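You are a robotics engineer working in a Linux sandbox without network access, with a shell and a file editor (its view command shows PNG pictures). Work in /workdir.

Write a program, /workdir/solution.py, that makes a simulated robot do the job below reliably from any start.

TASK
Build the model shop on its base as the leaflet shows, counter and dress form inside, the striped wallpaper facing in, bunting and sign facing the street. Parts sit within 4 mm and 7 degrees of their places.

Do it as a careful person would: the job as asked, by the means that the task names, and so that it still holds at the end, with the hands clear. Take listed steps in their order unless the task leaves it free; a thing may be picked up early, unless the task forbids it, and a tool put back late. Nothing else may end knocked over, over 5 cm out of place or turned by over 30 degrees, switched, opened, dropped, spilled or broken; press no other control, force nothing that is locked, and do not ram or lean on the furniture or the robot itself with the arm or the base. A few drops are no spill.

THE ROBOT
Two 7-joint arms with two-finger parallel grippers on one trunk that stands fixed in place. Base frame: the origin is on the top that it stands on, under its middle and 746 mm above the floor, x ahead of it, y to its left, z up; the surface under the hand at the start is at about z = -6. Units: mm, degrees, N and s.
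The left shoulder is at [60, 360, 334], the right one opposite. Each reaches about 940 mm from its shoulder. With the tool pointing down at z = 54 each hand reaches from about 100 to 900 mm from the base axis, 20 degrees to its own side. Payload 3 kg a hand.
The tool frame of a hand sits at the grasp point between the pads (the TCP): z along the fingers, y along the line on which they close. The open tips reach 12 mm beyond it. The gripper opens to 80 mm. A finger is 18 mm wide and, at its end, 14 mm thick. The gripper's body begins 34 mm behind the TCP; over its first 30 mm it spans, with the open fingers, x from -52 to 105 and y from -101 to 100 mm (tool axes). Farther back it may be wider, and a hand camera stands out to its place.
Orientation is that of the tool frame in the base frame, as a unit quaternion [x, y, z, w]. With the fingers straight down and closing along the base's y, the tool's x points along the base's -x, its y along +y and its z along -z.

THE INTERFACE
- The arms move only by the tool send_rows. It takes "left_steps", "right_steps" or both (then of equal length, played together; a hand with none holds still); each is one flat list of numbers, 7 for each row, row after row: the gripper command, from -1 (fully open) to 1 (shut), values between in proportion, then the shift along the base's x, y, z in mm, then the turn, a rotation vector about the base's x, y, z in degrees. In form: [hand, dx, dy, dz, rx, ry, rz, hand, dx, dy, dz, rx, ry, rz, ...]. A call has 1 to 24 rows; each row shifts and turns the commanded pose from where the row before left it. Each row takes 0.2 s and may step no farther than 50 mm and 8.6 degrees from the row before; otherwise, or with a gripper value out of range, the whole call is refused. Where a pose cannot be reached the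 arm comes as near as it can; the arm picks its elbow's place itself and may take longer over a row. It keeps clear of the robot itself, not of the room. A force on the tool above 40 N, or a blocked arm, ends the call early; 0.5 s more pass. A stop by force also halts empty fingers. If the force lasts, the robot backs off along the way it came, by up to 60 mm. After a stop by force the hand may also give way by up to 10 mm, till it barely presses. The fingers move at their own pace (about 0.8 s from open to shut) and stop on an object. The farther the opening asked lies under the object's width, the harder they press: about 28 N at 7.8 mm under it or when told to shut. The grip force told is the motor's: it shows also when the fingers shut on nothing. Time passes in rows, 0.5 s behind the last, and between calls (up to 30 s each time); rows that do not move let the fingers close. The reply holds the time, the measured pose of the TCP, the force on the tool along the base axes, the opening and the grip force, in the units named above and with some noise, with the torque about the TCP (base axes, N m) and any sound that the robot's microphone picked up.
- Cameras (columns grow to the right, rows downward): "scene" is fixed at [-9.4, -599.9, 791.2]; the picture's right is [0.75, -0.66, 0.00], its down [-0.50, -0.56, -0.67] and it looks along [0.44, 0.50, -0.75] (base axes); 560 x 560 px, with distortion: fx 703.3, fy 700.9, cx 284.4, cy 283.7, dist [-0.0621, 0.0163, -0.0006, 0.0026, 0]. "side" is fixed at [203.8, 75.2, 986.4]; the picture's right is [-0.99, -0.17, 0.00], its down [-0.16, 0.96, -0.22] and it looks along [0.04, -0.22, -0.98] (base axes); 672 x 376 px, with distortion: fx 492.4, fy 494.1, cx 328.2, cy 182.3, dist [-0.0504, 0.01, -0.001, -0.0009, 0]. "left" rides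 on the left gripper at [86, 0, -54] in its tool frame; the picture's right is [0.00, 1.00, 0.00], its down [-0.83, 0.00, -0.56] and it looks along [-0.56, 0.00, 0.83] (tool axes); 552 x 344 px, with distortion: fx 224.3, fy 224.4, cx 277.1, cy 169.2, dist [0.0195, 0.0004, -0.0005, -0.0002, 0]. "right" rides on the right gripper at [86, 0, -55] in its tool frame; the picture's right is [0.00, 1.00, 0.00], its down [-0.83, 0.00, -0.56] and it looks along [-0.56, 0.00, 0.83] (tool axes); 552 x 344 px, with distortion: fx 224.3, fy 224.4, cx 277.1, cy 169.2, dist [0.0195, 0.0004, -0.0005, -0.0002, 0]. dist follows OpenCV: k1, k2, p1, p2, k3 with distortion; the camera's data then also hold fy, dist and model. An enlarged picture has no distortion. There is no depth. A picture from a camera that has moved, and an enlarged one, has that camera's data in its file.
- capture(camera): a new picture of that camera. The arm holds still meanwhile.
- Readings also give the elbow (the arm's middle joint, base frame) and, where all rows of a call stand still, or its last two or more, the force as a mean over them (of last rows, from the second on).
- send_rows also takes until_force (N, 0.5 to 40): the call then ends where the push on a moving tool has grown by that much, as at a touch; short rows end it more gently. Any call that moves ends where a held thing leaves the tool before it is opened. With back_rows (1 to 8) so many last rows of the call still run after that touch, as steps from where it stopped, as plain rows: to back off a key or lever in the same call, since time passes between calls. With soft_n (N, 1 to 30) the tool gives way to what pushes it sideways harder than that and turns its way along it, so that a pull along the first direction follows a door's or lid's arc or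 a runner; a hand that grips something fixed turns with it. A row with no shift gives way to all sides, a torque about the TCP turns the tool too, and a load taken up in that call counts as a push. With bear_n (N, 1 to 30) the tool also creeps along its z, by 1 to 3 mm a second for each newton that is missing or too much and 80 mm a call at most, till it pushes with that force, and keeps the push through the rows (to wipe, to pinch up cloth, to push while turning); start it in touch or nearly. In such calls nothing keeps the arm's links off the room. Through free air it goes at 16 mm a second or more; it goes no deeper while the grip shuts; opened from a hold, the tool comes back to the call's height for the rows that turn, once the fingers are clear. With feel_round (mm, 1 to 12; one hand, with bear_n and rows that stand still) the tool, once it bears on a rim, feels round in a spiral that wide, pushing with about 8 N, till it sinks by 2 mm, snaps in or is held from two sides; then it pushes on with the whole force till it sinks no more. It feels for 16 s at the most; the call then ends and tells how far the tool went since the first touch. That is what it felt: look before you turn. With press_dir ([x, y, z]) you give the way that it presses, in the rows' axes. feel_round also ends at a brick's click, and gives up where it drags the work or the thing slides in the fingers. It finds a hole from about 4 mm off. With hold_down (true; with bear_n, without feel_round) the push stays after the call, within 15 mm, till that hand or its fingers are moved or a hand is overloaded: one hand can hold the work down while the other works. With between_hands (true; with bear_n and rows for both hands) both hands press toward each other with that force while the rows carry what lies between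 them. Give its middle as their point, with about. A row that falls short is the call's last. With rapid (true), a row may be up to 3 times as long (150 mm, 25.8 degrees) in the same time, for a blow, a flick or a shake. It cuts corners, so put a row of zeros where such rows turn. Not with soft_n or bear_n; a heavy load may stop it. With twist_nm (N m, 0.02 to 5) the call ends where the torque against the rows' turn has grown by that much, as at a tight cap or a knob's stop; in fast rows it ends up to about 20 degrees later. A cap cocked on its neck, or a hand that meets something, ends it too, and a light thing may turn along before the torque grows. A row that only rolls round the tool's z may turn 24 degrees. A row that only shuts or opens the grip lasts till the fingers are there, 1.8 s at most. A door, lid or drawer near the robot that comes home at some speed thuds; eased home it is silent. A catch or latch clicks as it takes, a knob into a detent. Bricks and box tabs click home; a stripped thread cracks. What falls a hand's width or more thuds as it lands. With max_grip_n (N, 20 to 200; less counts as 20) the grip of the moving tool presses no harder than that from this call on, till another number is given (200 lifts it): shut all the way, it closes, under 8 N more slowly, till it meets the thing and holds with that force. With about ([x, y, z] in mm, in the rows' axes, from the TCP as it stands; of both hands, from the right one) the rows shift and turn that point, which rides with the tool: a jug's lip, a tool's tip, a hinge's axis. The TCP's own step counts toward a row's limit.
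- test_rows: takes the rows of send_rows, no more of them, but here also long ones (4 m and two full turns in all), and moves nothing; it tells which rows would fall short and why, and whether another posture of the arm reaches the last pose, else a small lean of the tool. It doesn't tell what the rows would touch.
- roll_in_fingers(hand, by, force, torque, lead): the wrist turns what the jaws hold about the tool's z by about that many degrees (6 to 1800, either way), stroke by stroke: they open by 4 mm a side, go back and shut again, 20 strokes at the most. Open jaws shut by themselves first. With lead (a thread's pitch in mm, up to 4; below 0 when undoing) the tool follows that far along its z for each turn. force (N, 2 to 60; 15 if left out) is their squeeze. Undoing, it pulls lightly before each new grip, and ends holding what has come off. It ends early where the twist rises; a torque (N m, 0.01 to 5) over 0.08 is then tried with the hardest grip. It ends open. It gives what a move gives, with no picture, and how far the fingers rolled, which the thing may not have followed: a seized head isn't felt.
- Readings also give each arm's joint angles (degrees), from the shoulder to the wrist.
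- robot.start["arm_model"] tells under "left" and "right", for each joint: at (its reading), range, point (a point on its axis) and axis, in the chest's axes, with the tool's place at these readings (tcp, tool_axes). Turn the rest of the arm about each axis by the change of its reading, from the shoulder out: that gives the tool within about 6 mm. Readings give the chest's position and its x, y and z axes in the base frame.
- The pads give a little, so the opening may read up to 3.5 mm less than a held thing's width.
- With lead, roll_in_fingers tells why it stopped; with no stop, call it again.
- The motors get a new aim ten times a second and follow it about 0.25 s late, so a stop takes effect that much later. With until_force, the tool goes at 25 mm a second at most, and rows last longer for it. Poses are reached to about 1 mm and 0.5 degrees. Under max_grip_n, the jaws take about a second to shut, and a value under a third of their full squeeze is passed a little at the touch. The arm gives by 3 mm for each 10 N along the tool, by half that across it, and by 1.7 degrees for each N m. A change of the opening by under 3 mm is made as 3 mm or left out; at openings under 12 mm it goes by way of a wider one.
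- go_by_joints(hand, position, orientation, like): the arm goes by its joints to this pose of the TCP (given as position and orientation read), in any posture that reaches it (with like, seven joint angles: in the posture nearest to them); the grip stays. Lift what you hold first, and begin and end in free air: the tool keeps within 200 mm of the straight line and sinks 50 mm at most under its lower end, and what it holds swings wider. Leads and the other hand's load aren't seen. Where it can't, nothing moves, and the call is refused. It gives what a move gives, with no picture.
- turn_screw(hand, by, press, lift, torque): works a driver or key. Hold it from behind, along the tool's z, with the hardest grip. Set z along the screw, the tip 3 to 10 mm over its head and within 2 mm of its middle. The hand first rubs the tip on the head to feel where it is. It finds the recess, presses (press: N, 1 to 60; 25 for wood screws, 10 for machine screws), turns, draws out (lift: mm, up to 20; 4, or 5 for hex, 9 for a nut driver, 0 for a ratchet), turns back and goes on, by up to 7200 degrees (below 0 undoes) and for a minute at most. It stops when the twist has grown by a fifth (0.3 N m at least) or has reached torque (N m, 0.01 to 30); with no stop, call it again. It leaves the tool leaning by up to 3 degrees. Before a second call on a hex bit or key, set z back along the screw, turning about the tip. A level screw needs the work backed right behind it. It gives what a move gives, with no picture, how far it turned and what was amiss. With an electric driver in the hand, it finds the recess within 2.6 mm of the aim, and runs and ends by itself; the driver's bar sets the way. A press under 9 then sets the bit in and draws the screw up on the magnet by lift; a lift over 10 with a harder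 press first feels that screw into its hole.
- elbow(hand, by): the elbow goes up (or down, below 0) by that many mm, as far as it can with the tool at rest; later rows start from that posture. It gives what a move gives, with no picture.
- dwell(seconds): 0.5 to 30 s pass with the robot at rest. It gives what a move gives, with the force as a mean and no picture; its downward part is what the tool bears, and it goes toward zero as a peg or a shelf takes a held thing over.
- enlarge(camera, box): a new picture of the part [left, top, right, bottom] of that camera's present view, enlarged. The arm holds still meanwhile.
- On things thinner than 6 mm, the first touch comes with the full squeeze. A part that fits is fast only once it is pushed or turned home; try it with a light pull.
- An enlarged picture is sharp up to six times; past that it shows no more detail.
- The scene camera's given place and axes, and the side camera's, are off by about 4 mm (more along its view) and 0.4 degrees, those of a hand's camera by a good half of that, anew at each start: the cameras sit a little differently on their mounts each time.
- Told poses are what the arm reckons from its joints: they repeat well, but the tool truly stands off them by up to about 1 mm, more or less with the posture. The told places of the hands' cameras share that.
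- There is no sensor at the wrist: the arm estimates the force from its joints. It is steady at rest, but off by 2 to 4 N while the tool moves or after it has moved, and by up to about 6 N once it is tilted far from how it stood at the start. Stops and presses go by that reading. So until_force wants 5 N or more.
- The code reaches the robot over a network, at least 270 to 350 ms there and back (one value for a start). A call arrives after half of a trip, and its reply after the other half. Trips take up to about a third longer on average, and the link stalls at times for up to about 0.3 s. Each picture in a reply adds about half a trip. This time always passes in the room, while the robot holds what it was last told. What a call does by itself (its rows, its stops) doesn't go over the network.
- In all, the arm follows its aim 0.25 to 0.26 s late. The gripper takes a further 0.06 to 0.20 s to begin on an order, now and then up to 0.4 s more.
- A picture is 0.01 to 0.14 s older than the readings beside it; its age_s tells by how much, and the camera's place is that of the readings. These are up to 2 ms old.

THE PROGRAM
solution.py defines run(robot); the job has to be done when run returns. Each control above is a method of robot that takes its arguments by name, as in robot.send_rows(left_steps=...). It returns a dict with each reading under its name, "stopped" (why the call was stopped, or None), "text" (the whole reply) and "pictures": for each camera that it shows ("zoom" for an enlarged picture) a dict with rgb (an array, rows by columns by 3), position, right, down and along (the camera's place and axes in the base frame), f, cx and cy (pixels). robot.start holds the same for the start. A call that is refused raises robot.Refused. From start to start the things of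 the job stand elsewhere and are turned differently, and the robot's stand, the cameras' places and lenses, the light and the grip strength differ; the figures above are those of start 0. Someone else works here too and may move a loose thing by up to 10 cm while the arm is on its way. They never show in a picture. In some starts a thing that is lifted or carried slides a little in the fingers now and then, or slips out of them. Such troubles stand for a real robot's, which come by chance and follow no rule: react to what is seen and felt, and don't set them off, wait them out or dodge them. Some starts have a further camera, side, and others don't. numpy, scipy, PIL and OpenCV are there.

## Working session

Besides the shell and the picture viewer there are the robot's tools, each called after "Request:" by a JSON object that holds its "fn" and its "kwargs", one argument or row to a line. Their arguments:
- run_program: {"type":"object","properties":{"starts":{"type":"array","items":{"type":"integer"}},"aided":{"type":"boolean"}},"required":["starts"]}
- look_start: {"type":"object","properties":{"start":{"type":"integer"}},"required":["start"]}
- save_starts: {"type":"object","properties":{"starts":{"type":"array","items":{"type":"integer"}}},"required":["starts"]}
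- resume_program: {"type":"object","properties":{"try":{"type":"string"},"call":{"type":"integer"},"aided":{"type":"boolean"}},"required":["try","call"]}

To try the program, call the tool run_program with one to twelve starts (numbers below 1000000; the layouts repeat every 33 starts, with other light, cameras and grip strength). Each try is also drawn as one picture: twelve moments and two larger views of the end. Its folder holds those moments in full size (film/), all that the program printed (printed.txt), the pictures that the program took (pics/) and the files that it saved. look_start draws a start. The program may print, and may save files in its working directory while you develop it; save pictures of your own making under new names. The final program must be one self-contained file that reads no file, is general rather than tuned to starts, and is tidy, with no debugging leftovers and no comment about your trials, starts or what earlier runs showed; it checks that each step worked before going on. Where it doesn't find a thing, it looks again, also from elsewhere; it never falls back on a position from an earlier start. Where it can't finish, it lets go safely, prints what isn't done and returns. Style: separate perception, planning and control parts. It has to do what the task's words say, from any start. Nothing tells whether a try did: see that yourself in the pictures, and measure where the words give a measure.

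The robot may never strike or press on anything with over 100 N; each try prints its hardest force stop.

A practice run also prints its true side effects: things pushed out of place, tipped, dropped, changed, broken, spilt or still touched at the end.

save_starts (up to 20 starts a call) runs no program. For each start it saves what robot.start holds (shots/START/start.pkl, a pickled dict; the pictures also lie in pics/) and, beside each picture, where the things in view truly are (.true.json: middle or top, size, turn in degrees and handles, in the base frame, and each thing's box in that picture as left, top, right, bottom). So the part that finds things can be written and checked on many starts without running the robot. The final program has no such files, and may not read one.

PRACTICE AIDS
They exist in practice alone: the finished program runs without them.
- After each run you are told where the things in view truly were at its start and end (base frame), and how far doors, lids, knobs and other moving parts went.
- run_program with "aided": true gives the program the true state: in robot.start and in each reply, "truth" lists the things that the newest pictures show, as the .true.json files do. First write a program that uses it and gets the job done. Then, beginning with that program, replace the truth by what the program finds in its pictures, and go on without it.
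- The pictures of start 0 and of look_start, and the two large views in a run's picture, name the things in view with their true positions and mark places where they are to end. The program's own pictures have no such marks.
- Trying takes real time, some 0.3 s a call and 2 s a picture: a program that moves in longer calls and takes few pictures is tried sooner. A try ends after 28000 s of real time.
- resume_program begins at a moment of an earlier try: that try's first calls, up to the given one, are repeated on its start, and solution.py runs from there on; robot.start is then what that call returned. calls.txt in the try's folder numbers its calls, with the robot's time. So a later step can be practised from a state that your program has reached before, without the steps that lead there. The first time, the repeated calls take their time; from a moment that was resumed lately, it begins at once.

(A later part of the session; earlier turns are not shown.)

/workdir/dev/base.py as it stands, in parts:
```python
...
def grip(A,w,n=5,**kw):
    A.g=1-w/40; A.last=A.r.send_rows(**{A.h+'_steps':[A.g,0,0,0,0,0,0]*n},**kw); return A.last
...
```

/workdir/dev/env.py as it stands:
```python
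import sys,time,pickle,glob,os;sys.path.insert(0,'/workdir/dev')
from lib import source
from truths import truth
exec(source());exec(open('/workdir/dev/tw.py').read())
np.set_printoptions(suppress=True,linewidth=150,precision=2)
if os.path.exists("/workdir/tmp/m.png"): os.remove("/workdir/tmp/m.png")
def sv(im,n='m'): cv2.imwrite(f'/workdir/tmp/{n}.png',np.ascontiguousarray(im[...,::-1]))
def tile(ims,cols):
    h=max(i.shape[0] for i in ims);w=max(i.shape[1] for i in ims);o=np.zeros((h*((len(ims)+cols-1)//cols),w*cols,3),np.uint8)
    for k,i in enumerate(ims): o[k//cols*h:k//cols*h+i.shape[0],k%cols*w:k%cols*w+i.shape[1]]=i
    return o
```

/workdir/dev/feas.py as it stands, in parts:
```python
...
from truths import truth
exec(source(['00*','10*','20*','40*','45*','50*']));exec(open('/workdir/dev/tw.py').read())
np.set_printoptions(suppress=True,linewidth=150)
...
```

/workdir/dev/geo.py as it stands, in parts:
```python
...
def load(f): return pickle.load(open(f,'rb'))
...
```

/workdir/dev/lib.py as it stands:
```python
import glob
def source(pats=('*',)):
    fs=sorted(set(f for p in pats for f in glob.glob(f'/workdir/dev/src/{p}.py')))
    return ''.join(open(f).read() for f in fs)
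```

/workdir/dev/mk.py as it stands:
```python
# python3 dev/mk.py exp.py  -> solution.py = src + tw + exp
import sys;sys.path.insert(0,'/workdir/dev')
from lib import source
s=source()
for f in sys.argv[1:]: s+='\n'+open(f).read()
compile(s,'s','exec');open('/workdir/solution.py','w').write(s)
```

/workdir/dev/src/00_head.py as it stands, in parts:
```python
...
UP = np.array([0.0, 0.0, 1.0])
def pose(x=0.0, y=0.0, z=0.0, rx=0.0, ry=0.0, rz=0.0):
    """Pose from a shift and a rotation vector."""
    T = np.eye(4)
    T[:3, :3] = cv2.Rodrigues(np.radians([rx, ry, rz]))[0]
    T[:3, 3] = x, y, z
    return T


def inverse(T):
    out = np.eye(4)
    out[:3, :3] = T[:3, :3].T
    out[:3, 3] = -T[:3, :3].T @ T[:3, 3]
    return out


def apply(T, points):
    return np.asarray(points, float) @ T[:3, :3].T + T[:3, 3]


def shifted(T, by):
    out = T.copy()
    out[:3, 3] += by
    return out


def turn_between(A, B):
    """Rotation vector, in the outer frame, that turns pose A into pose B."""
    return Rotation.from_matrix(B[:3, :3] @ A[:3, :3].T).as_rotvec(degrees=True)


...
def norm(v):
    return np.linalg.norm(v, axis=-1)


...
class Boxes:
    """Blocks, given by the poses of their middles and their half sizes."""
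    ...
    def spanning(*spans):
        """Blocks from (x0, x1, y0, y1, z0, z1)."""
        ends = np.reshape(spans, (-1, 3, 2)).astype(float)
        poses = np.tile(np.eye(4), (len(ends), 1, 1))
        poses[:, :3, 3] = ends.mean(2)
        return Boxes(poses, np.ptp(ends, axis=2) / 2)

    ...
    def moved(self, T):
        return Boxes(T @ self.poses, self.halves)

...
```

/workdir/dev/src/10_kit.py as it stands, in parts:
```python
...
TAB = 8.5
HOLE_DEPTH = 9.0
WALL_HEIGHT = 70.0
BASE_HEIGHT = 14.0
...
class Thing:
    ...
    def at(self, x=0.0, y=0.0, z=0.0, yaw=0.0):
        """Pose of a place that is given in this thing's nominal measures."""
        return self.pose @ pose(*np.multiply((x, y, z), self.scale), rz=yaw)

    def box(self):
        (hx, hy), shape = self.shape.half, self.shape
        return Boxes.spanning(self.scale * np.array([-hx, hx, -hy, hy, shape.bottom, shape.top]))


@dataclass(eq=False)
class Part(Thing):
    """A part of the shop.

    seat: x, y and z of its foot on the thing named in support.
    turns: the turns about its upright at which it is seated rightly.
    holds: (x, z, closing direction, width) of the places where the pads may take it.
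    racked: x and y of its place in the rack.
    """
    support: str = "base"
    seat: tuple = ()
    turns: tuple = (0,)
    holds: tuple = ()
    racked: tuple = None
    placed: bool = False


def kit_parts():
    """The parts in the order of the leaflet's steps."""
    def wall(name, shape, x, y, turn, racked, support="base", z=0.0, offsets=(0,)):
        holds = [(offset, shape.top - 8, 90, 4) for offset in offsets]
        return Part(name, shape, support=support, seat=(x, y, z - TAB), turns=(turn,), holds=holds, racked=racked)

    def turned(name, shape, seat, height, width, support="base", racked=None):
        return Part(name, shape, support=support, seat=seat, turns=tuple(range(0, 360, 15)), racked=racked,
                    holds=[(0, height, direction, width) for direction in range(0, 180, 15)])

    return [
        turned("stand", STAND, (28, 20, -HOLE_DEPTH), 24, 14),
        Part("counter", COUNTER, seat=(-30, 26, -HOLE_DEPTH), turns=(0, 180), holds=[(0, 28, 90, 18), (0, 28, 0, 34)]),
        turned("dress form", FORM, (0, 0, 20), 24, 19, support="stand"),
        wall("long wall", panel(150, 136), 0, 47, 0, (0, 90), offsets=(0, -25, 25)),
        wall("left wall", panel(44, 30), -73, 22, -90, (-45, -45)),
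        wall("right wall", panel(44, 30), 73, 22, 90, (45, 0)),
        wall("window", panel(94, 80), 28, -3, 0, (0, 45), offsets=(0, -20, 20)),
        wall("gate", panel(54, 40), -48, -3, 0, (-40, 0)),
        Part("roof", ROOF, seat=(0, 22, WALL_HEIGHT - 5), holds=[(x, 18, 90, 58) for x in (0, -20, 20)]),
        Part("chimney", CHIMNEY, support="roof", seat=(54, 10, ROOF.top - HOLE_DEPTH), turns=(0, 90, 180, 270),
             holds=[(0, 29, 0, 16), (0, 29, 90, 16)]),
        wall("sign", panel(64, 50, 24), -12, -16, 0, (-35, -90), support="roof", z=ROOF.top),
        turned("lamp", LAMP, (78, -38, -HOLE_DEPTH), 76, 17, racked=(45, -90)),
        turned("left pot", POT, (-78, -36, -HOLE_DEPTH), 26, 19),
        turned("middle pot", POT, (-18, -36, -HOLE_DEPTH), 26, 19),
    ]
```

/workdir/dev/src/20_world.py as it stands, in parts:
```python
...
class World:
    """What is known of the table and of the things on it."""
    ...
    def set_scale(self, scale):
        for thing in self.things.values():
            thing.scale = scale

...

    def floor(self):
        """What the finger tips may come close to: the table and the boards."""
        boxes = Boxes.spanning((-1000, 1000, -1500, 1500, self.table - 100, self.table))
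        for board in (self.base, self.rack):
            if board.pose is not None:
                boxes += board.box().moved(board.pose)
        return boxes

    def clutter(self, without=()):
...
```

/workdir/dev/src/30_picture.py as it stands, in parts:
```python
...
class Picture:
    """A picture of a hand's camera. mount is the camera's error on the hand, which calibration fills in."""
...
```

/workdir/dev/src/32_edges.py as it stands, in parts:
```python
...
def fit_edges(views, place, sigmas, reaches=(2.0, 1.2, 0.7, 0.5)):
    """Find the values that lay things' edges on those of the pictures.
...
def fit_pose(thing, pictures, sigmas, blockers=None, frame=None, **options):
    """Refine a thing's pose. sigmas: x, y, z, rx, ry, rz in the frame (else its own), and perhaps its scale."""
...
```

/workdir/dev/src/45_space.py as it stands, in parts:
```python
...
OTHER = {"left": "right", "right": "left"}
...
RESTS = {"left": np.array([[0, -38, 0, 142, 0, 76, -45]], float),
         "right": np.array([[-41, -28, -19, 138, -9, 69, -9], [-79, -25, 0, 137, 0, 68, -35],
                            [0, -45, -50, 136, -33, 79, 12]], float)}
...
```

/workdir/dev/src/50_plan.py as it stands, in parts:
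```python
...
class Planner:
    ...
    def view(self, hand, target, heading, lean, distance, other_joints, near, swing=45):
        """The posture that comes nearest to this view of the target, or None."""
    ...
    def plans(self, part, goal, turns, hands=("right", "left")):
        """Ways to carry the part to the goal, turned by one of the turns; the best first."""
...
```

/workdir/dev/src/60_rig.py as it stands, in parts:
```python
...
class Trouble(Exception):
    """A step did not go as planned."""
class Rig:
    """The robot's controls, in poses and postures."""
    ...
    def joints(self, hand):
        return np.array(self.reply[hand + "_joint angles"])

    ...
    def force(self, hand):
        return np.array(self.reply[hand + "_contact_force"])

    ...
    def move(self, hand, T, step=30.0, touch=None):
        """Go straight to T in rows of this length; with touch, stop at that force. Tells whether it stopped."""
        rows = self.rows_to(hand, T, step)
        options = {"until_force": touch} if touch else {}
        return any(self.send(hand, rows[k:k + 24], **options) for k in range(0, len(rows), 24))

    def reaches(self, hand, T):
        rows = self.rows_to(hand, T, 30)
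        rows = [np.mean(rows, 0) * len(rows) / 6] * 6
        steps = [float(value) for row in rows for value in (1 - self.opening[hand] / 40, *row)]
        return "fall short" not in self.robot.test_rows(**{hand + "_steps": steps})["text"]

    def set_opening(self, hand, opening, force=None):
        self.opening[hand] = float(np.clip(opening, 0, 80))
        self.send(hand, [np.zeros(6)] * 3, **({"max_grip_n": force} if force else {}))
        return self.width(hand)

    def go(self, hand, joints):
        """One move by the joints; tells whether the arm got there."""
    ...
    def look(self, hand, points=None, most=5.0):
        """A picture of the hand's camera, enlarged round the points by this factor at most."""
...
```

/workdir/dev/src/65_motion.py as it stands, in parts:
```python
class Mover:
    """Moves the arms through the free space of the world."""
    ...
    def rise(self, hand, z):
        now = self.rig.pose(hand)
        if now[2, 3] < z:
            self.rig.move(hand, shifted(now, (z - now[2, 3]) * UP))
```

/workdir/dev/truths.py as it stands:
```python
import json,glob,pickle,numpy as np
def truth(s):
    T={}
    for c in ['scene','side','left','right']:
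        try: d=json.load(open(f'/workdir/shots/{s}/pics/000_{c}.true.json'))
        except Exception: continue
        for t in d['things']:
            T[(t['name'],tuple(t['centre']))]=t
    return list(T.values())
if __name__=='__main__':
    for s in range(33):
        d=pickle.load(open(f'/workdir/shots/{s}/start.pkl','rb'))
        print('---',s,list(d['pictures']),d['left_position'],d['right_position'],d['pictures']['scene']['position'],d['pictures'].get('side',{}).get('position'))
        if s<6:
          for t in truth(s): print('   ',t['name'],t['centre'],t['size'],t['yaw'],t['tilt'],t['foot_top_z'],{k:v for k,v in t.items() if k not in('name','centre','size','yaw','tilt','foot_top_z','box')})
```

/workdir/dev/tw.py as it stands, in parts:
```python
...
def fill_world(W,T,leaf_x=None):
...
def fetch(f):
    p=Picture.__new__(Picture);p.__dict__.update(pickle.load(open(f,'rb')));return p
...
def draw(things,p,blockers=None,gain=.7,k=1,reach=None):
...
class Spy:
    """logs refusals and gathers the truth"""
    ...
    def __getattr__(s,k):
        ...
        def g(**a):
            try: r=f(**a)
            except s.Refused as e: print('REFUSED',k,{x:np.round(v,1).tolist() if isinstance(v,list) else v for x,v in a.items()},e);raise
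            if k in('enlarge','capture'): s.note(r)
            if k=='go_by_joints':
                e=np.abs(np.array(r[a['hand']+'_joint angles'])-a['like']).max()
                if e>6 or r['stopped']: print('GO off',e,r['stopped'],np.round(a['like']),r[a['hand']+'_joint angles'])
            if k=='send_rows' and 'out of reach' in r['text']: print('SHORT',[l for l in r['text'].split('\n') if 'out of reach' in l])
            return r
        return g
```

View /workdir/tmp/m.png

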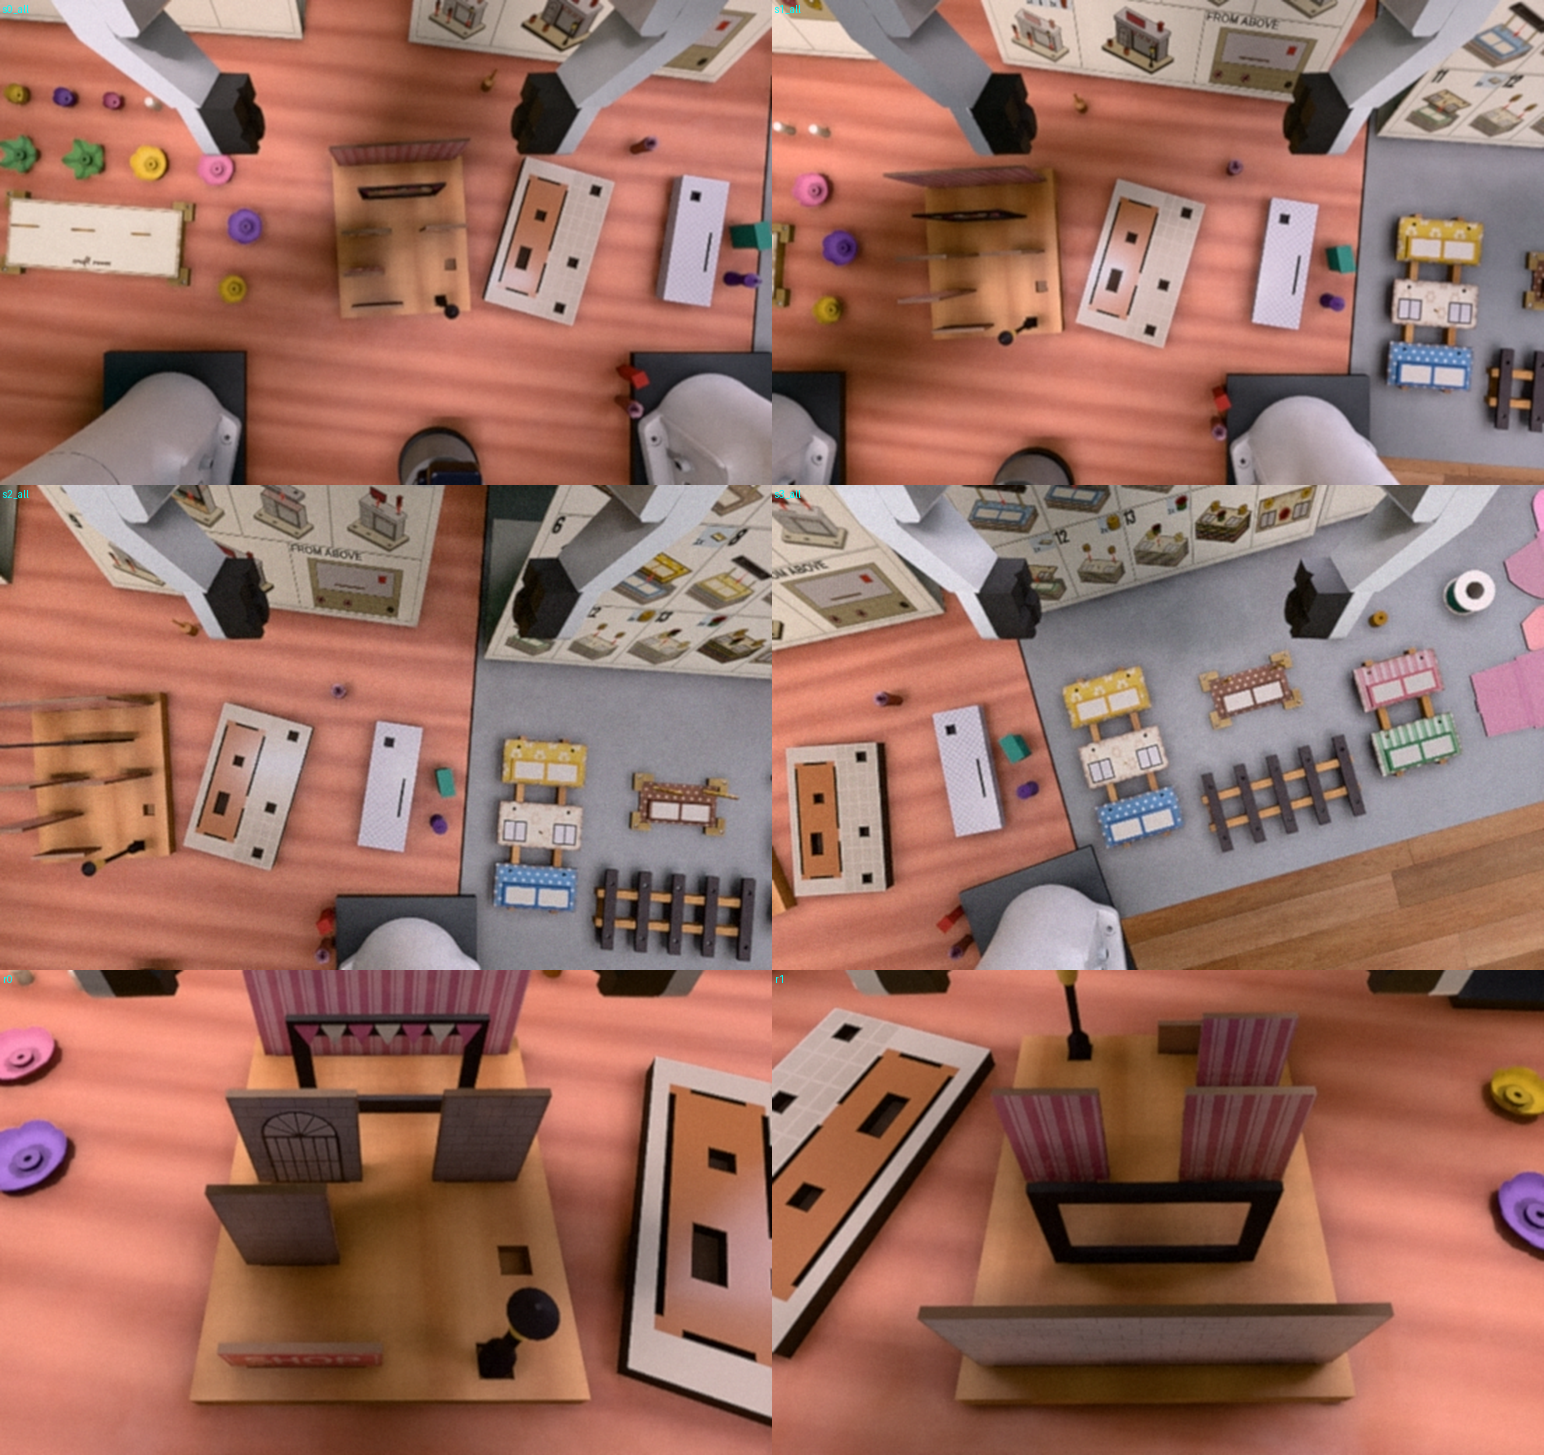

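View /workdir/start0/pics/000_scene.png

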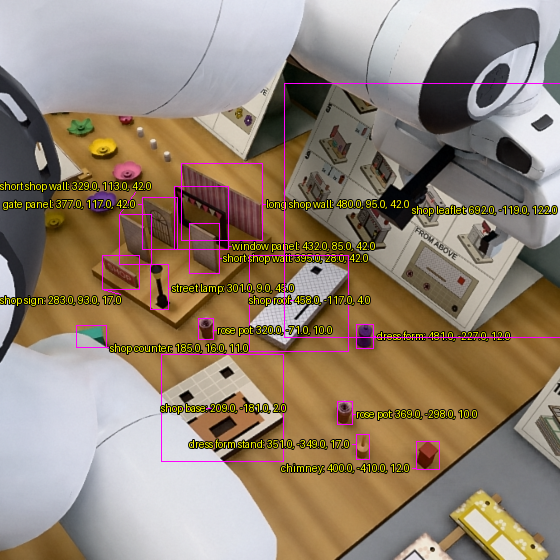

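```bash
cd /workdir && cat >> dev/src/32_edges.py <<'EOF'
def fit_mount(base, pictures, scale_doubt):
    """Find how a camera sits on its hand, and the base's pose and scale, from pictures all round the base."""
    start, scale, mount = base.pose, base.scale, pictures[0].mount
    told = [picture.told for picture in pictures]

    def place(values):
        base.pose, base.scale = start @ pose(*values[:6]), scale * (1 + values[6])
        mount[:] = values[7:13]
        for picture, T, error in zip(pictures, told, values[13:].reshape(-1, 6)):
            picture.told = T @ pose(*error)

    sigmas = [4, 4, 4, 0.1, 0.1, 2, scale_doubt] + [2] * 3 + [0.25] * 3 + ([0.3] * 3 + [0.06] * 3) * len(pictures)
    return fit_edges([(base, picture, None) for picture in pictures], place, sigmas, (7, 4, 2.5, 1.5, 0.8, 0.5))


EOF
python3 - <<'EOF'
import re
f='/workdir/dev/src/32_edges.py';s=open(f).read()
s=re.sub(r'\n{4,}','\n\n\n',s);open(f,'w').write(s)
EOF
cat > tmp/t1.py <<'EOF'
exec(open('/workdir/dev/env.py').read())
rng=np.random.default_rng(0)
for d in sorted(glob.glob('runs/01[23]_*')):
    T=pickle.load(open(d+'/truth.pkl','rb'));W=World();fill_world(W,T,560);B0=W.base.pose;s0=W.base.scale
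    for h in OTHER:
        P=[fetch(f) for f in sorted(glob.glob(d+f'/c_{h}*.pkl'))];m=np.zeros(6)
        for p in P:p.mount=m
        W.base.pose=B0@pose(*rng.normal(0,2,3),rz=rng.normal(0,1));W.base.scale=s0*(1+rng.normal(0,.01));t=time.time()
        f=fit_mount(W.base,P,.03)
        print(d[-7:],h[0],len(P),f'{f.share:.2f} s {W.base.scale:.4f} {s0:.4f}',W.base.pose[:3,3]-B0[:3,3],turn_between(B0,W.base.pose),m,f.doubt[7:10],f'{time.time()-t:.1f}')
EOF
python3 tmp/t1.py
```

```text
start34 l 5 0.99 s 0.9430 0.9421 [-0.17  0.51  0.35] [ 0.06  0.02 -0.22] [-0.98 -0.97 -0.45 -0.1  -0.2   0.17] [0.34 0.39 1.1 ] 0.2
start34 r 6 0.99 s 0.9404 0.9421 [-0.3   0.72 -0.33] [ 0.06 -0.01 -0.29] [-2.06  1.15 -0.01  0.12  0.06 -0.11] [0.26 0.24 0.71] 0.2
start36 l 6 0.99 s 1.0181 1.0158 [-0.41 -0.12 -0.34] [ 0.    0.08 -0.12] [-2.13  0.43  0.28  0.16  0.    0.15] [0.3  0.3  0.71] 0.2
start36 r 6 0.99 s 1.0189 1.0158 [-0.14 -0.46  0.25] [-0.02  0.08 -0.13] [-1.37  0.74  3.58  0.11  0.23  0.16] [0.28 0.28 0.71] 0.2
start37 l 6 0.99 s 1.0806 1.0842 [-0.32 -0.54 -0.01] [-0.   -0.07 -0.  ] [-1.11 -2.35 -1.13 -0.16 -0.08 -0.06] [0.3  0.32 0.76] 0.2
start37 r 6 1.00 s 1.0851 1.0842 [-0.6   0.12 -0.06] [ 0.03 -0.03  0.27] [-1.08  0.    0.35  0.28 -0.12  0.27] [0.27 0.31 0.75] 0.2
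start39 l 6 0.98 s 0.9909 0.9895 [-0.46  0.11  0.49] [-0.02  0.05  0.19] [-1.72 -0.64  1.34  0.07 -0.08  0.01] [0.34 0.35 0.84] 0.2
start39 r 6 0.99 s 0.9933 0.9895 [-0.28  0.05 -0.25] [-0.01  0.05  0.39] [-0.99  3.21  0.6   0.09 -0.08  0.14] [0.28 0.29 0.74] 0.2
start40 l 6 0.98 s 1.0401 1.0368 [-0.59  0.01 -0.38] [-0.01 -0.02 -0.39] [-0.34  0.12 -0.2   0.26  0.16  0.04] [0.24 0.27 0.7 ] 0.2
start40 r 6 0.99 s 1.0398 1.0368 [-0.39  0.61 -0.09] [ 0.01  0.01 -0.35] [ 1.48  0.48  0.43  0.09  0.19 -0.02] [0.28 0.32 0.83] 0.2
start42 l 6 0.99 s 1.0536 1.0526 [-0.09  0.13 -0.57] [-0.01  0.05  0.35] [ 0.03 -1.97 -2.2   0.2  -0.15 -0.05] [0.3  0.32 0.72] 0.2
start42 r 6 0.98 s 1.0561 1.0526 [ 0.25 -0.11 -0.66] [-0.    0.03  0.26] [ 0.04  1.16  0.63 -0.08  0.11 -0.07] [0.3  0.32 0.83] 0.2
start43 l 6 0.99 s 0.9586 0.9526 [0.56 0.4  1.08] [-0.01  0.02  0.33] [-0.78 -0.91 -0.56  0.05 -0.02  0.18] [0.32 0.35 0.86] 0.2
start43 r 6 0.99 s 0.9553 0.9526 [-0.26 -0.35  0.18] [-0.05  0.03  0.27] [-2.57  0.58 -1.11  0.2  -0.16  0.01] [0.21 0.21 0.71] 0.2
start49 l 4 0.99 s 0.9580 0.9579 [-2.03  0.44 -1.43] [-0.03  0.14 -0.67] [-0.77 -1.93 -4.22  0.12 -0.16  0.14] [0.43 0.55 1.1 ] 0.1
start49 r 6 1.00 s 0.9613 0.9579 [-0.52 -0.11  0.32] [-0.04  0.12 -0.56] [-0.22 -0.71  0.14  0.13  0.02  0.04] [0.21 0.21 0.66] 0.2
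start52 l 4 1.00 s 0.9860 0.9842 [0.14 0.73 1.77] [ 0.04 -0.03 -0.52] [-1.26 -0.85  1.77  0.24  0.03 -0.  ] [0.38 0.49 1.38] 0.1
start52 r 6 0.99 s 0.9832 0.9842 [0.   0.43 0.04] [ 0.14 -0.01 -0.64] [-0.17  2.31  1.74  0.05  0.06  0.15] [0.25 0.23 0.68] 0.2
start55 l 6 0.99 s 0.9422 0.9421 [0.36 0.66 0.12] [ 0.05 -0.02  0.02] [ 0.68 -0.31  2.07  0.14 -0.18  0.07] [0.29 0.27 0.7 ] 0.2
start55 r 6 0.99 s 0.9421 0.9421 [0.26 0.76 0.99] [ 0.07 -0.03 -0.05] [ 1.34 -1.65  1.94  0.17  0.1   0.12] [0.31 0.32 0.83] 0.2
start59 l 6 0.99 s 1.0260 1.0263 [-0.21  0.74 -0.07] [0.01 0.12 0.5 ] [-0.54 -0.68  0.28  0.01 -0.08  0.  ] [0.27 0.28 0.71] 0.2
start59 r 6 1.00 s 1.0275 1.0263 [-0.12  0.14  0.03] [-0.03  0.1   0.39] [ 0.17  1.08  2.59 -0.06  0.05  0.18] [0.25 0.27 0.84] 0.2
start61 l 4 1.00 s 1.0152 1.0158 [-0.17 -0.2  -0.3 ] [ 0.01 -0.04  0.39] [-1.02 -1.17 -1.83  0.07  0.02  0.01] [0.47 0.46 1.06] 0.1
start61 r 6 1.00 s 1.0184 1.0158 [-0.33  0.19 -0.58] [ 0.02 -0.02  0.41] [-3.12  0.15 -1.71  0.1   0.37  0.07] [0.21 0.22 0.67] 0.2
start63 l 6 0.99 s 1.0170 1.0158 [-0.04  0.28  0.19] [-0.03  0.07 -0.38] [-1.48  1.05 -0.76  0.13 -0.14  0.19] [0.28 0.27 0.71] 0.2
start63 r 6 0.99 s 1.0179 1.0158 [ 0.39  0.36 -0.11] [-0.01  0.04 -0.46] [ 0.14  1.2  -0.99 -0.04  0.23  0.21] [0.27 0.27 0.71] 0.2
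start64 l 6 0.99 s 1.0398 1.0421 [ 0.38  0.76 -0.33] [ 0.11 -0.06 -0.59] [-1.14 -1.27 -2.23 -0.03  0.02 -0.11] [0.3  0.31 0.72] 0.2
start64 r 6 1.00 s 1.0385 1.0421 [-0.5  0.1  0.5] [ 0.04  0.03 -0.58] [-0.82 -0.48  5.05  0.09 -0.29 -0.1 ] [0.27 0.28 0.71] 0.2
```

```bash
cd /workdir && cat runs/010_start0/printed.txt | cut -c1-230 | head -20; cat > tmp/t2.py <<'EOF'
exec(open('/workdir/dev/env.py').read())
ims=[]
for n in ['dress_form','lamp','roof']:
    for k in ['own','v0','v2']:
        p=fetch(f'runs/010_start0/{n}_{k}.pkl');ims.append(draw([],p))
sv(tile(ims,3))
EOF
python3 tmp/t2.py
```

```text
stand [ 54.   53.5  22.   64.8 -19.4  65.1 -42. ] [ 54.6  53.3  21.   64.9 -18.4  64.9 -42.5] True
down t 21.4 left [350.4, -348.9, 19.3] F [-0.5, -0.9, 0.1] T [0.08, -0.13, 0.09] w 28.8 0.1 None []
[ 56.5  67.1  18.3  61.  -20.7  54.8 -41.9]
shut t 23.5 left [350.6, -349.1, 19.7] F [0.3, 0.3, -0.6] T [-0.03, -0.07, 0.07] w 14.0 14.8 None []
up t 25.3 left [351.4, -349.0, 163.3] F [1.4, -1.4, -1.9] T [0.15, 0.11, -0.2] w 14.0 15.2 None []
no view 1
back t 65.9 left [351.2, -348.9, 20.1] F [-0.9, -0.7, 0.1] T [0.05, -0.21, 0.11] w 14.0 15.1 None []
counter [ 22.4 -19.7  53.2 160.7  28.3  34.7  24. ] [ 23.3 -19.4  52.  160.8  27.6  34.6  24.7] True
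down t 81.9 left [184.8, 16.0, 23.4] F [-1.1, -0.2, 0.4] T [-0.05, -0.21, -0.09] w 32.8 0.0 None []
[ 34.2  21.5  23.4 154.5 -55.6   9.9  85.1]
shut t 84.0 left [185.0, 15.9, 23.5] F [-1.0, -0.2, 0.5] T [-0.06, -0.21, -0.08] w 18.4 17.7 None []
up t 86.0 left [184.8, 15.8, 168.1] F [-0.7, -1.1, -0.5] T [0.09, -0.19, -0.14] w 18.4 17.4 None []
back t 136.1 left [184.9, 15.9, 24.4] F [-0.5, 0.4, 0.1] T [-0.1, -0.09, 0.03] w 0.0 7.2 None []
dress form [ 38.9  43.2  20.2  82.6 -16.4  57.1 -42. ] [ 38.4  43.3  20.8  82.6 -16.8  57.1 -42. ] True
down t 152.1 left [481.0, -225.8, 18.5] F [0.7, 0.0, 0.1] T [0.12, -0.04, 0.06] w 32.8 0.0 None []
[ 40.8  57.5  17.3  79.7 -20.4  46.  -40.3]
shut t 154.5 left [480.9, -226.0, 18.9] F [0.7, 0.0, 0.1] T [0.12, -0.05, 0.05] w 0.0 0.0 None []
up t 156.3 left [481.0, -227.5, 162.4] F [-0.3, -0.5, -1.9] T [0.11, -0.09, -0.14] w 0.0 0.0 None []
back t 199.9 left [480.4, -226.2, 18.7] F [-1.4, -0.5, -0.8] T [0.01, -0.16, -0.08] w 0.0 0.1 None []
left pot [  17.9   10.4   40.3  136.4  -11.4   36.2 -186. ] [  15.1   10.9   43.2  136.4  -13.    36.2 -184.7] True
```

View /workdir/tmp/m.png

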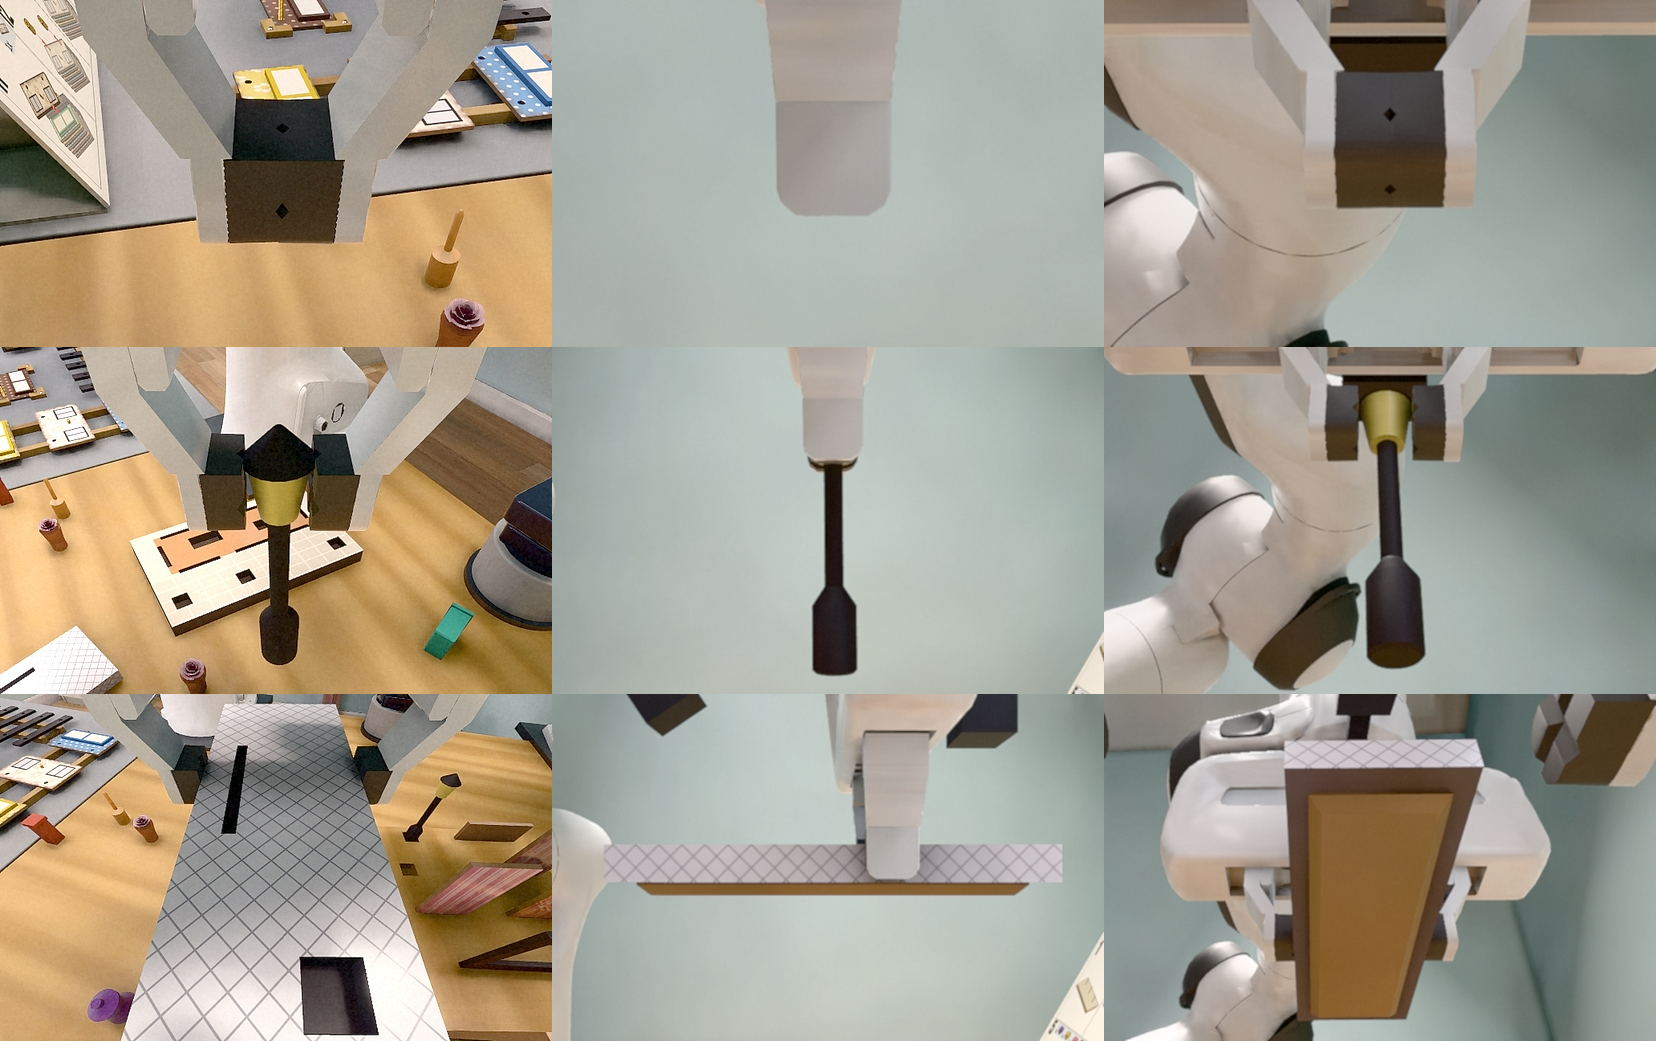

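```bash
cd /workdir && python3 - <<'EOF'
f='dev/src/10_kit.py';s=open(f).read()
s=s.replace('''        return Boxes.spanning(self.scale * np.array([-hx, hx, -hy, hy, shape.bottom, shape.top]))
''','''        return Boxes.spanning(self.scale * np.array([-hx, hx, -hy, hy, shape.bottom, shape.top]))

    def corners(self, spare=0.0):
        box = self.box().moved(self.pose)
        return apply(box.poses[0], (box.halves + spare) * list(itertools.product((-1, 1), repeat=3)))
''')
s=s.replace('''    seat: x, y and z of its foot on the thing named in support.
''','''    seat: x, y and z of its foot on the thing named in support.
    entry: how deep it goes into that thing, or over it.
''')
s=s.replace('''    racked: x and y of its place in the rack.
''','''    racked: x and y of its place in the rack.
    in_hand: its pose in the tool frame, while it is held.
''')
s=s.replace('''    seat: tuple = ()
''','''    seat: tuple = ()
    entry: float = HOLE_DEPTH
''').replace('''    placed: bool = False
''','''    in_hand: np.ndarray = None
    placed: bool = False
''')
s=s.replace('''seat=(x, y, z - TAB), turns=(turn,), holds=holds, racked=racked)''','''seat=(x, y, z - TAB), entry=TAB, turns=(turn,), holds=holds,
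                    racked=racked)''')
s=s.replace('''    def turned(name, shape, seat, height, width, support="base", racked=None):
        return Part(name, shape, support=support, seat=seat, turns=tuple(range(0, 360, 15)), racked=racked,
                    holds=[(0, height, direction, width) for direction in range(0, 180, 15)])
''','''    def turned(name, shape, seat, height, width, **more):
        return Part(name, shape, seat=seat, turns=tuple(range(0, 360, 15)),
                    holds=[(0, height, direction, width) for direction in range(0, 180, 15)], **more)
''')
s=s.replace('''(0, 0, 20), 24, 19, support="stand")''','''(0, 0, 20), 26, 19, support="stand", entry=23.5)''')
s=s.replace('''seat=(0, 22, WALL_HEIGHT - 5), holds''','''seat=(0, 22, WALL_HEIGHT - 5), entry=5, holds''')
s=s.replace('''(28, 20, -HOLE_DEPTH), 24, 14)''','''(28, 20, -HOLE_DEPTH), 24, 14)''')
open(f,'w').write(s)

f='dev/src/20_world.py';s=open(f).read()
s=s.replace('''    def floor(self):''','''    def riders(self, thing):
        """The parts that stand in or on this thing."""
        if thing is self.rack:
            return [part for part in self.parts if part.racked]
        near = [part for part in self.parts if part.placed and part.support == thing.name]
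        return near + [rider for part in near for rider in self.riders(part)]

    def follow(self, thing, before):
        """Take the riders along with a thing that was believed to be at the pose before."""
        for part in self.riders(thing):
            part.pose = thing.pose @ inverse(before) @ part.pose

    def blockers(self, thing):
        """What may hide this thing."""
        boxes = self.clutter([thing])
        for board in (self.base, self.rack):
            if board.pose is not None and board is not thing:
                boxes += board.box().moved(shifted(board.pose, -0.5 * UP))
        return boxes

    def floor(self):''')
open(f,'w').write(s)
EOF
cat > dev/src/70_eyes.py <<'EOF'
class Lost(Trouble):
    """A thing is not where it was believed to be."""

    def __init__(self, thing):
        super().__init__(f"the {thing.name} is not where it was")
        self.thing = thing


CALIBRATION_VIEWS = [(-135, -30, 170), (-90, 0, 290), (-20, -30, 300), (20, 5, 190), (90, -30, 170), (135, 0, 220)]


class Eyes:
    """Takes pictures with the hands' cameras and keeps the world up to date."""

    def __init__(self, rig, world, planner, mover):
        self.rig, self.world, self.planner, self.mover = rig, world, planner, mover
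        self.calibrated = set()

    def aim(self, hand, target, *view):
        """Point a hand's camera at the target; tells whether it could."""
        rig = self.rig
        posture = self.planner.view(hand, target, *view, rig.joints(OTHER[hand]), rig.joints(hand))
        if posture is None:
            return False
        try:
            self.mover.go(hand, posture)
        except Trouble:
            return False
        return True

    def calibrate(self, hand):
        world, base = self.world, self.world.base
        if hand in self.calibrated:
            return
        self.mover.go(OTHER[hand], RESTS[OTHER[hand]][0])
        pictures = [self.rig.look(hand, base.corners()) for view in CALIBRATION_VIEWS
                    if self.aim(hand, base.pose[:3, 3], *view)]
        fit = fit_mount(base, pictures, 0.003 if self.calibrated else 0.03)
        note("calibrated", hand, fit.share, base.scale, self.rig.mount[hand])  #DBG
        if fit.share < 0.8:
            raise Lost(base)
        world.set_scale(base.scale)
        world.table = base.at(z=-BASE_HEIGHT)[2, 3]
        self.calibrated.add(hand)

    def locate(self, thing, pictures, sigmas, least=0.4, **options):
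        """Correct a thing's pose by the pictures."""
        before = thing.pose
        fit = fit_pose(thing, pictures, sigmas, self.world.blockers(thing), **options)
        shot(thing, pictures[-1], self.world.blockers(thing), fit)  #DBG
        if fit.share < least:
            thing.pose = before
            raise Lost(thing)
        self.world.follow(thing, before)
        return fit


EOF
cat > dev/src/75_hands.py <<'EOF'
GRIP_FORCE = 20.0
TOUCH = 8.0
WIDE = (5, 3, 2, 1.2, 0.7, 0.5)


class Hands:
    """Takes parts up and seats them."""

    def __init__(self, rig, world, mover, eyes):
        self.rig, self.world, self.mover, self.eyes = rig, world, mover, eyes

    def arrive(self, hand, rest, posture):
        self.mover.go(OTHER[hand], rest)
        self.mover.go(hand, posture)

    def pick(self, part, plan):
        rig, hand = self.rig, plan.hand
        rig.set_opening(hand, plan.width + 14)
        self.arrive(hand, *plan.pick)
        above, pictures = rig.pose(hand), []
        sigmas = (3, 3, 1, 0, 0, 0 if part.shape.round else 3)
        for height in (None, 40, 0):
            if height is not None:
                if rig.move(hand, shifted(part.pose @ plan.grip, height * UP), touch=None if height else TOUCH):
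                    raise Lost(part)
            pictures.append(rig.look(hand, part.corners(6)))
            self.eyes.locate(part, pictures[-2:], sigmas, reaches=WIDE[len(pictures) - 1:])
        rig.settle(hand, part.pose @ plan.grip)
        width = rig.set_opening(hand, 0, GRIP_FORCE)
        note("shut", width, plan.width, rig.force(hand))  #DBG
        if abs(width - plan.width) > 3:
            raise Lost(part)
        part.in_hand, part.racked = inverse(rig.pose(hand)) @ part.pose, None
        self.mover.held[hand] = part
        rig.move(hand, shifted(rig.pose(hand), 12 * UP), step=4)
        self.mover.rise(hand, above[2, 3])

    def check_hold(self, hand, part, picture, reaches=WIDE):
        """See how the part sits in the fingers."""
        if self.rig.width(hand) < 1.5:
            raise Lost(part)
        part.pose = picture.tool @ part.in_hand
        self.eyes.locate(part, [picture], (1.5, 0.4, 0.4, 0.3, 2, 0 if part.shape.round else 0.5), frame=picture.tool, reaches=reaches)
        part.in_hand = inverse(picture.tool) @ part.pose

    def sight(self, hand, part, reaches):
        rig, world = self.rig, self.world
        support = world.things[part.support]
        part.pose = rig.pose(hand) @ part.in_hand
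        close = rig.look(hand, part.corners(8))
        self.check_hold(hand, part, close, reaches)
        if support.shape.round:
            pictures = [close, rig.look(hand, world.base.corners())]
            self.eyes.locate(world.base, pictures, (2, 2, 1, 0.15, 0.15, 1), reaches=reaches)
        else:
            pictures = [close, rig.look(hand, support.corners())]
            self.eyes.locate(support, pictures, (2, 2, 1, 0.15, 0.15, 1), reaches=reaches, least=0 if part.name == "roof" else 0.4)

    def seat(self, part, plan):
        rig, world, hand = self.rig, self.world, plan.hand
        self.arrive(hand, *plan.place)
        above = rig.pose(hand)

        def tool_at(height, aside=0.0):
            foot = world.seat(part) @ pose(y=aside, rz=plan.turn)
            return shifted(foot, height * UP) @ inverse(part.in_hand)

        entry = part.entry * part.scale
        self.sight(hand, part, WIDE)
        aside = -3.0 * (part.name in ("left wall", "right wall", "window", "gate"))
        rig.move(hand, tool_at(above[2, 3] - tool_at(0)[2, 3], aside))
        if rig.move(hand, tool_at(entry + 5, aside), touch=TOUCH):
            raise Trouble("blocked")
        for attempt in range(3):
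            self.sight(hand, part, WIDE[2:])
            rig.settle(hand, tool_at(entry + 2))
            free = rig.force(hand)
            rig.move(hand, tool_at(-3), step=1.2, touch=TOUCH)
            miss = (inverse(world.seat(part)) @ rig.pose(hand) @ part.in_hand)[:3, 3]
            note("pushed", miss, rig.force(hand) - free, rig.reply["stopped"])  #DBG
            if miss[2] < 2.5:
                break
            rig.move(hand, tool_at(entry + 5), step=3)
        self.sight(hand, part, WIDE[2:])  #DBG
        note("before release", (inverse(world.seat(part)) @ part.pose)[:3, 3])  #DBG
        rig.set_opening(hand, plan.width + 8)
        part.pose, part.placed = world.seat(part) @ pose(rz=plan.turn), True
        self.mover.held[hand] = part.in_hand = None
        rig.move(hand, shifted(rig.pose(hand), 35 * UP), step=7)
        self.eyes.locate(part, [rig.look(hand, part.corners(8))], (0.5, 0.5, 1, 2, 2, 0 if part.shape.round else 1), least=0)
        self.mover.rise(hand, above[2, 3])


EOF
python3 - <<'EOF'
f='/workdir/dev/src/60_rig.py';s=open(f).read()
s=s.replace('''    def reaches(self''','''    def settle(self, hand, T):
        """Go the last little way to T, again if the arm stuck short of it."""
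        for _ in range(3):
            now = self.pose(hand)
            if norm((T - now)[:3, 3]) < 0.25 and norm(turn_between(now, T)) < 0.15:
                break
            self.move(hand, T, step=2.0, touch=10)
        note("settle", _, (T - self.pose(hand))[:3, 3], turn_between(self.pose(hand), T))  #DBG

    def reaches(self''')
open(f,'w').write(s)
EOF
cat >> dev/tw.py <<'EOF'
np.set_printoptions(suppress=True,precision=2,linewidth=200)
LOG={'n':0,'t':0,'f':None,'pics':True}
def note(*a):
    if LOG['f'] is None: LOG['f']=open('log.txt','w')
    print(f"{LOG['t']:6.0f}",*[round(float(x),3) if isinstance(x,(float,np.floating)) else x for x in a],file=LOG['f'],flush=True)
def shot(thing,p,blockers,fit):
    LOG['n']+=1;name=f"{LOG['n']:03d}_{thing.name.replace(' ','_')}"
    note('  fit',name,f'{fit.share:.2f}/{fit.count}',fit.values,'+-',fit.doubt)
    d={k:v for k,v in p.__dict__.items() if k in('hand','tool','opening','mount','focal','centre','size','told')}
    if not hasattr(p,'file'): p.file=name+'.jpg';cv2.imwrite(p.file,p.rgb[::-1,::-1,::-1],[cv2.IMWRITE_JPEG_QUALITY,96,cv2.IMWRITE_JPEG_SAMPLING_FACTOR,cv2.IMWRITE_JPEG_SAMPLING_FACTOR_444])
    pickle.dump((name,p.file,d,thing.name,thing.pose,thing.scale,None if blockers is None else (blockers.poses,blockers.halves)),open('shots.pkl','ab'))
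def shots(run):
    f=open(run+'/shots.pkl','rb');out={};W=World()
    while True:
        try: name,file,d,n,P,s,b=pickle.load(f)
        except EOFError: return out
        p=Picture.__new__(Picture);p.__dict__.update(d);p.rgb=np.ascontiguousarray(cv2.imread(run+'/'+file)[::-1,::-1,::-1]);p.file=file
        import copy;t=copy.copy(W.things[n]);t.pose=P;t.scale=s;out[int(name[:3])]=(t,p,None if b is None else Boxes(*b))
EOF
python3 - <<'EOF'
f='/workdir/dev/tw.py';s=open(f).read()
s=s.replace("            if k in('enlarge','capture'): s.note(r)\n","            if k in('enlarge','capture'): s.note(r)\n            LOG['t']=r.get('time',LOG['t'])\n            if k in('send_rows','go_by_joints'):\n                x=[l for l in r['text'].split('\\n') if l and not l.startswith(('left_','right_','chest','time','left joints','right joints','truth'))]\n                if r['stopped'] or any('ound' in l for l in x): note('  REPLY',k,r['stopped'],x)\n")
s=s.replace("print('REFUSED'","note('REFUSED'").replace("print('GO off'","note('GO off'").replace("print('SHORT'","note('SHORT'")
open(f,'w').write(s)
EOF
cat > dev/e_build.py <<'EOF'
def run(robot):
    robot=Spy(robot);rig=Rig(robot);W=World();P=Planner(W);M=Mover(rig,W);E=Eyes(rig,W,P,M);H=Hands(rig,W,M,E)
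    fill_world(W,robot.start['truth'],560)
    for h in OTHER: M.rise(h,380)
    M.go('right',RESTS['right'][0])
    for h in OTHER: E.calibrate(h)
    for part in W.parts:
        for attempt in range(3):
            plan=P.plans(part,W.seat(part),part.turns)[0];h=plan.hand
            note('====',part.name,h,plan.cost,'lean',np.degrees(np.arcsin(-plan.grip[2,0])))
            try:
                H.pick(part,plan);H.seat(part,plan);break
            except Trouble as e:
                print(part.name,e);note('TROUBLE',e)
                rig.set_opening(h,plan.width+14);M.held[h]=None;M.rise(h,330);robot.seen.clear();rig.look(h);robot.capture(camera='side')
                V=World();fill_world(V,list(robot.seen.values()),560);part.pose=V.things[part.name].pose
                if part.name not in('dress form','counter','stand'): return
EOF
python3 dev/mk.py dev/tw.py dev/e_build.py
```

```text
(no output)
```

Request:
{"fn": "run_program", "kwargs": {
  "starts": [0],
  "aided": true
}}

```text
start 0: the program ran to its end; ended at 356 s after 231 calls; force stops 0; side effects: none; picture: runs/014_start0/film.png
truly, at the start (base frame, mm): shop base middle [209.0, -181.0, 2.0], turned 176.0 degrees; shop counter middle [185.0, 16.0, 11.0], turned -26.0 degrees; dress form stand middle [351.0, -349.0, 17.0], turned -163.0 degrees; dress form middle [481.0, -227.0, 12.0], turned 15.0 degrees; long shop wall middle [480.0, 95.0, 42.0], turned -78.0 degrees; short shop wall middle [329.0, 113.0, 42.0], turned -78.0 degrees; short shop wall middle [395.0, 28.0, 42.0], turned -78.0 degrees; gate panel middle [377.0, 117.0, 42.0], turned -78.0 degrees; window panel middle [432.0, 85.0, 42.0], turned -78.0 degrees; shop roof middle [458.0, -117.0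, 4.0], turned 14.0 degrees; shop sign middle [283.0, 93.0, 17.0], turned -78.0 degrees; chimney middle [400.0, -410.0, 12.0], turned 180.0 degrees; rose pot middle [320.0, -71.0, 10.0], turned -118.0 degrees; rose pot middle [369.0, -298.0, 10.0], turned -177.0 degrees; street lamp middle [301.0, 9.0, 45.0], turned -78.0 degrees; shop leaflet middle [692.0, -119.0, 122.0], turned -91.0 degrees
truly, at the end (base frame, mm): shop base middle [209.0, -181.0, 2.0], turned 176.0 degrees; shop counter middle [239.0, -212.0, 16.0], turned -4.0 degrees; dress form stand middle [178.0, -201.0, 23.0], turned 146.0 degrees; dress form middle [480.0, -226.0, 12.0], turned 15.0 degrees; long shop wall middle [206.0, -234.0, 42.0], turned 176.0 degrees; short shop wall middle [285.0, -210.0, 42.0], turned 86.0 degrees; short shop wall middle [129.0, -201.0, 49.0], turned -94.0 degrees; gate panel middle [377.0, 117.0, 42.0], turned -78.0 degrees; window panel middle [432.0, 85.0, 42.0], turned -78.0 degrees; shop roof middle [458.0, -117.0, 4.0], turned 14.0 degrees; shop sign middle [283.0, 93.0, 17.0], turned -78.0 degrees; chimney middle [400.0, -410.0, 12.0], turned 180.0 degrees; rose pot middle [320.0, -71.0, 10.0], turned -118.0 degrees; rose pot middle [369.0, -298.0, 10.0], turned -177.0 degrees; street lamp middle [301.0, 9.0, 45.0], turned -78.0 degrees; spacer strip middle [179.0, -756.0, 6.0], turned -3.0 degrees
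dress form the dress form is not where it was
dress form the dress form is not where it was
dress form the dress form is not where it was
right wall blocked
```

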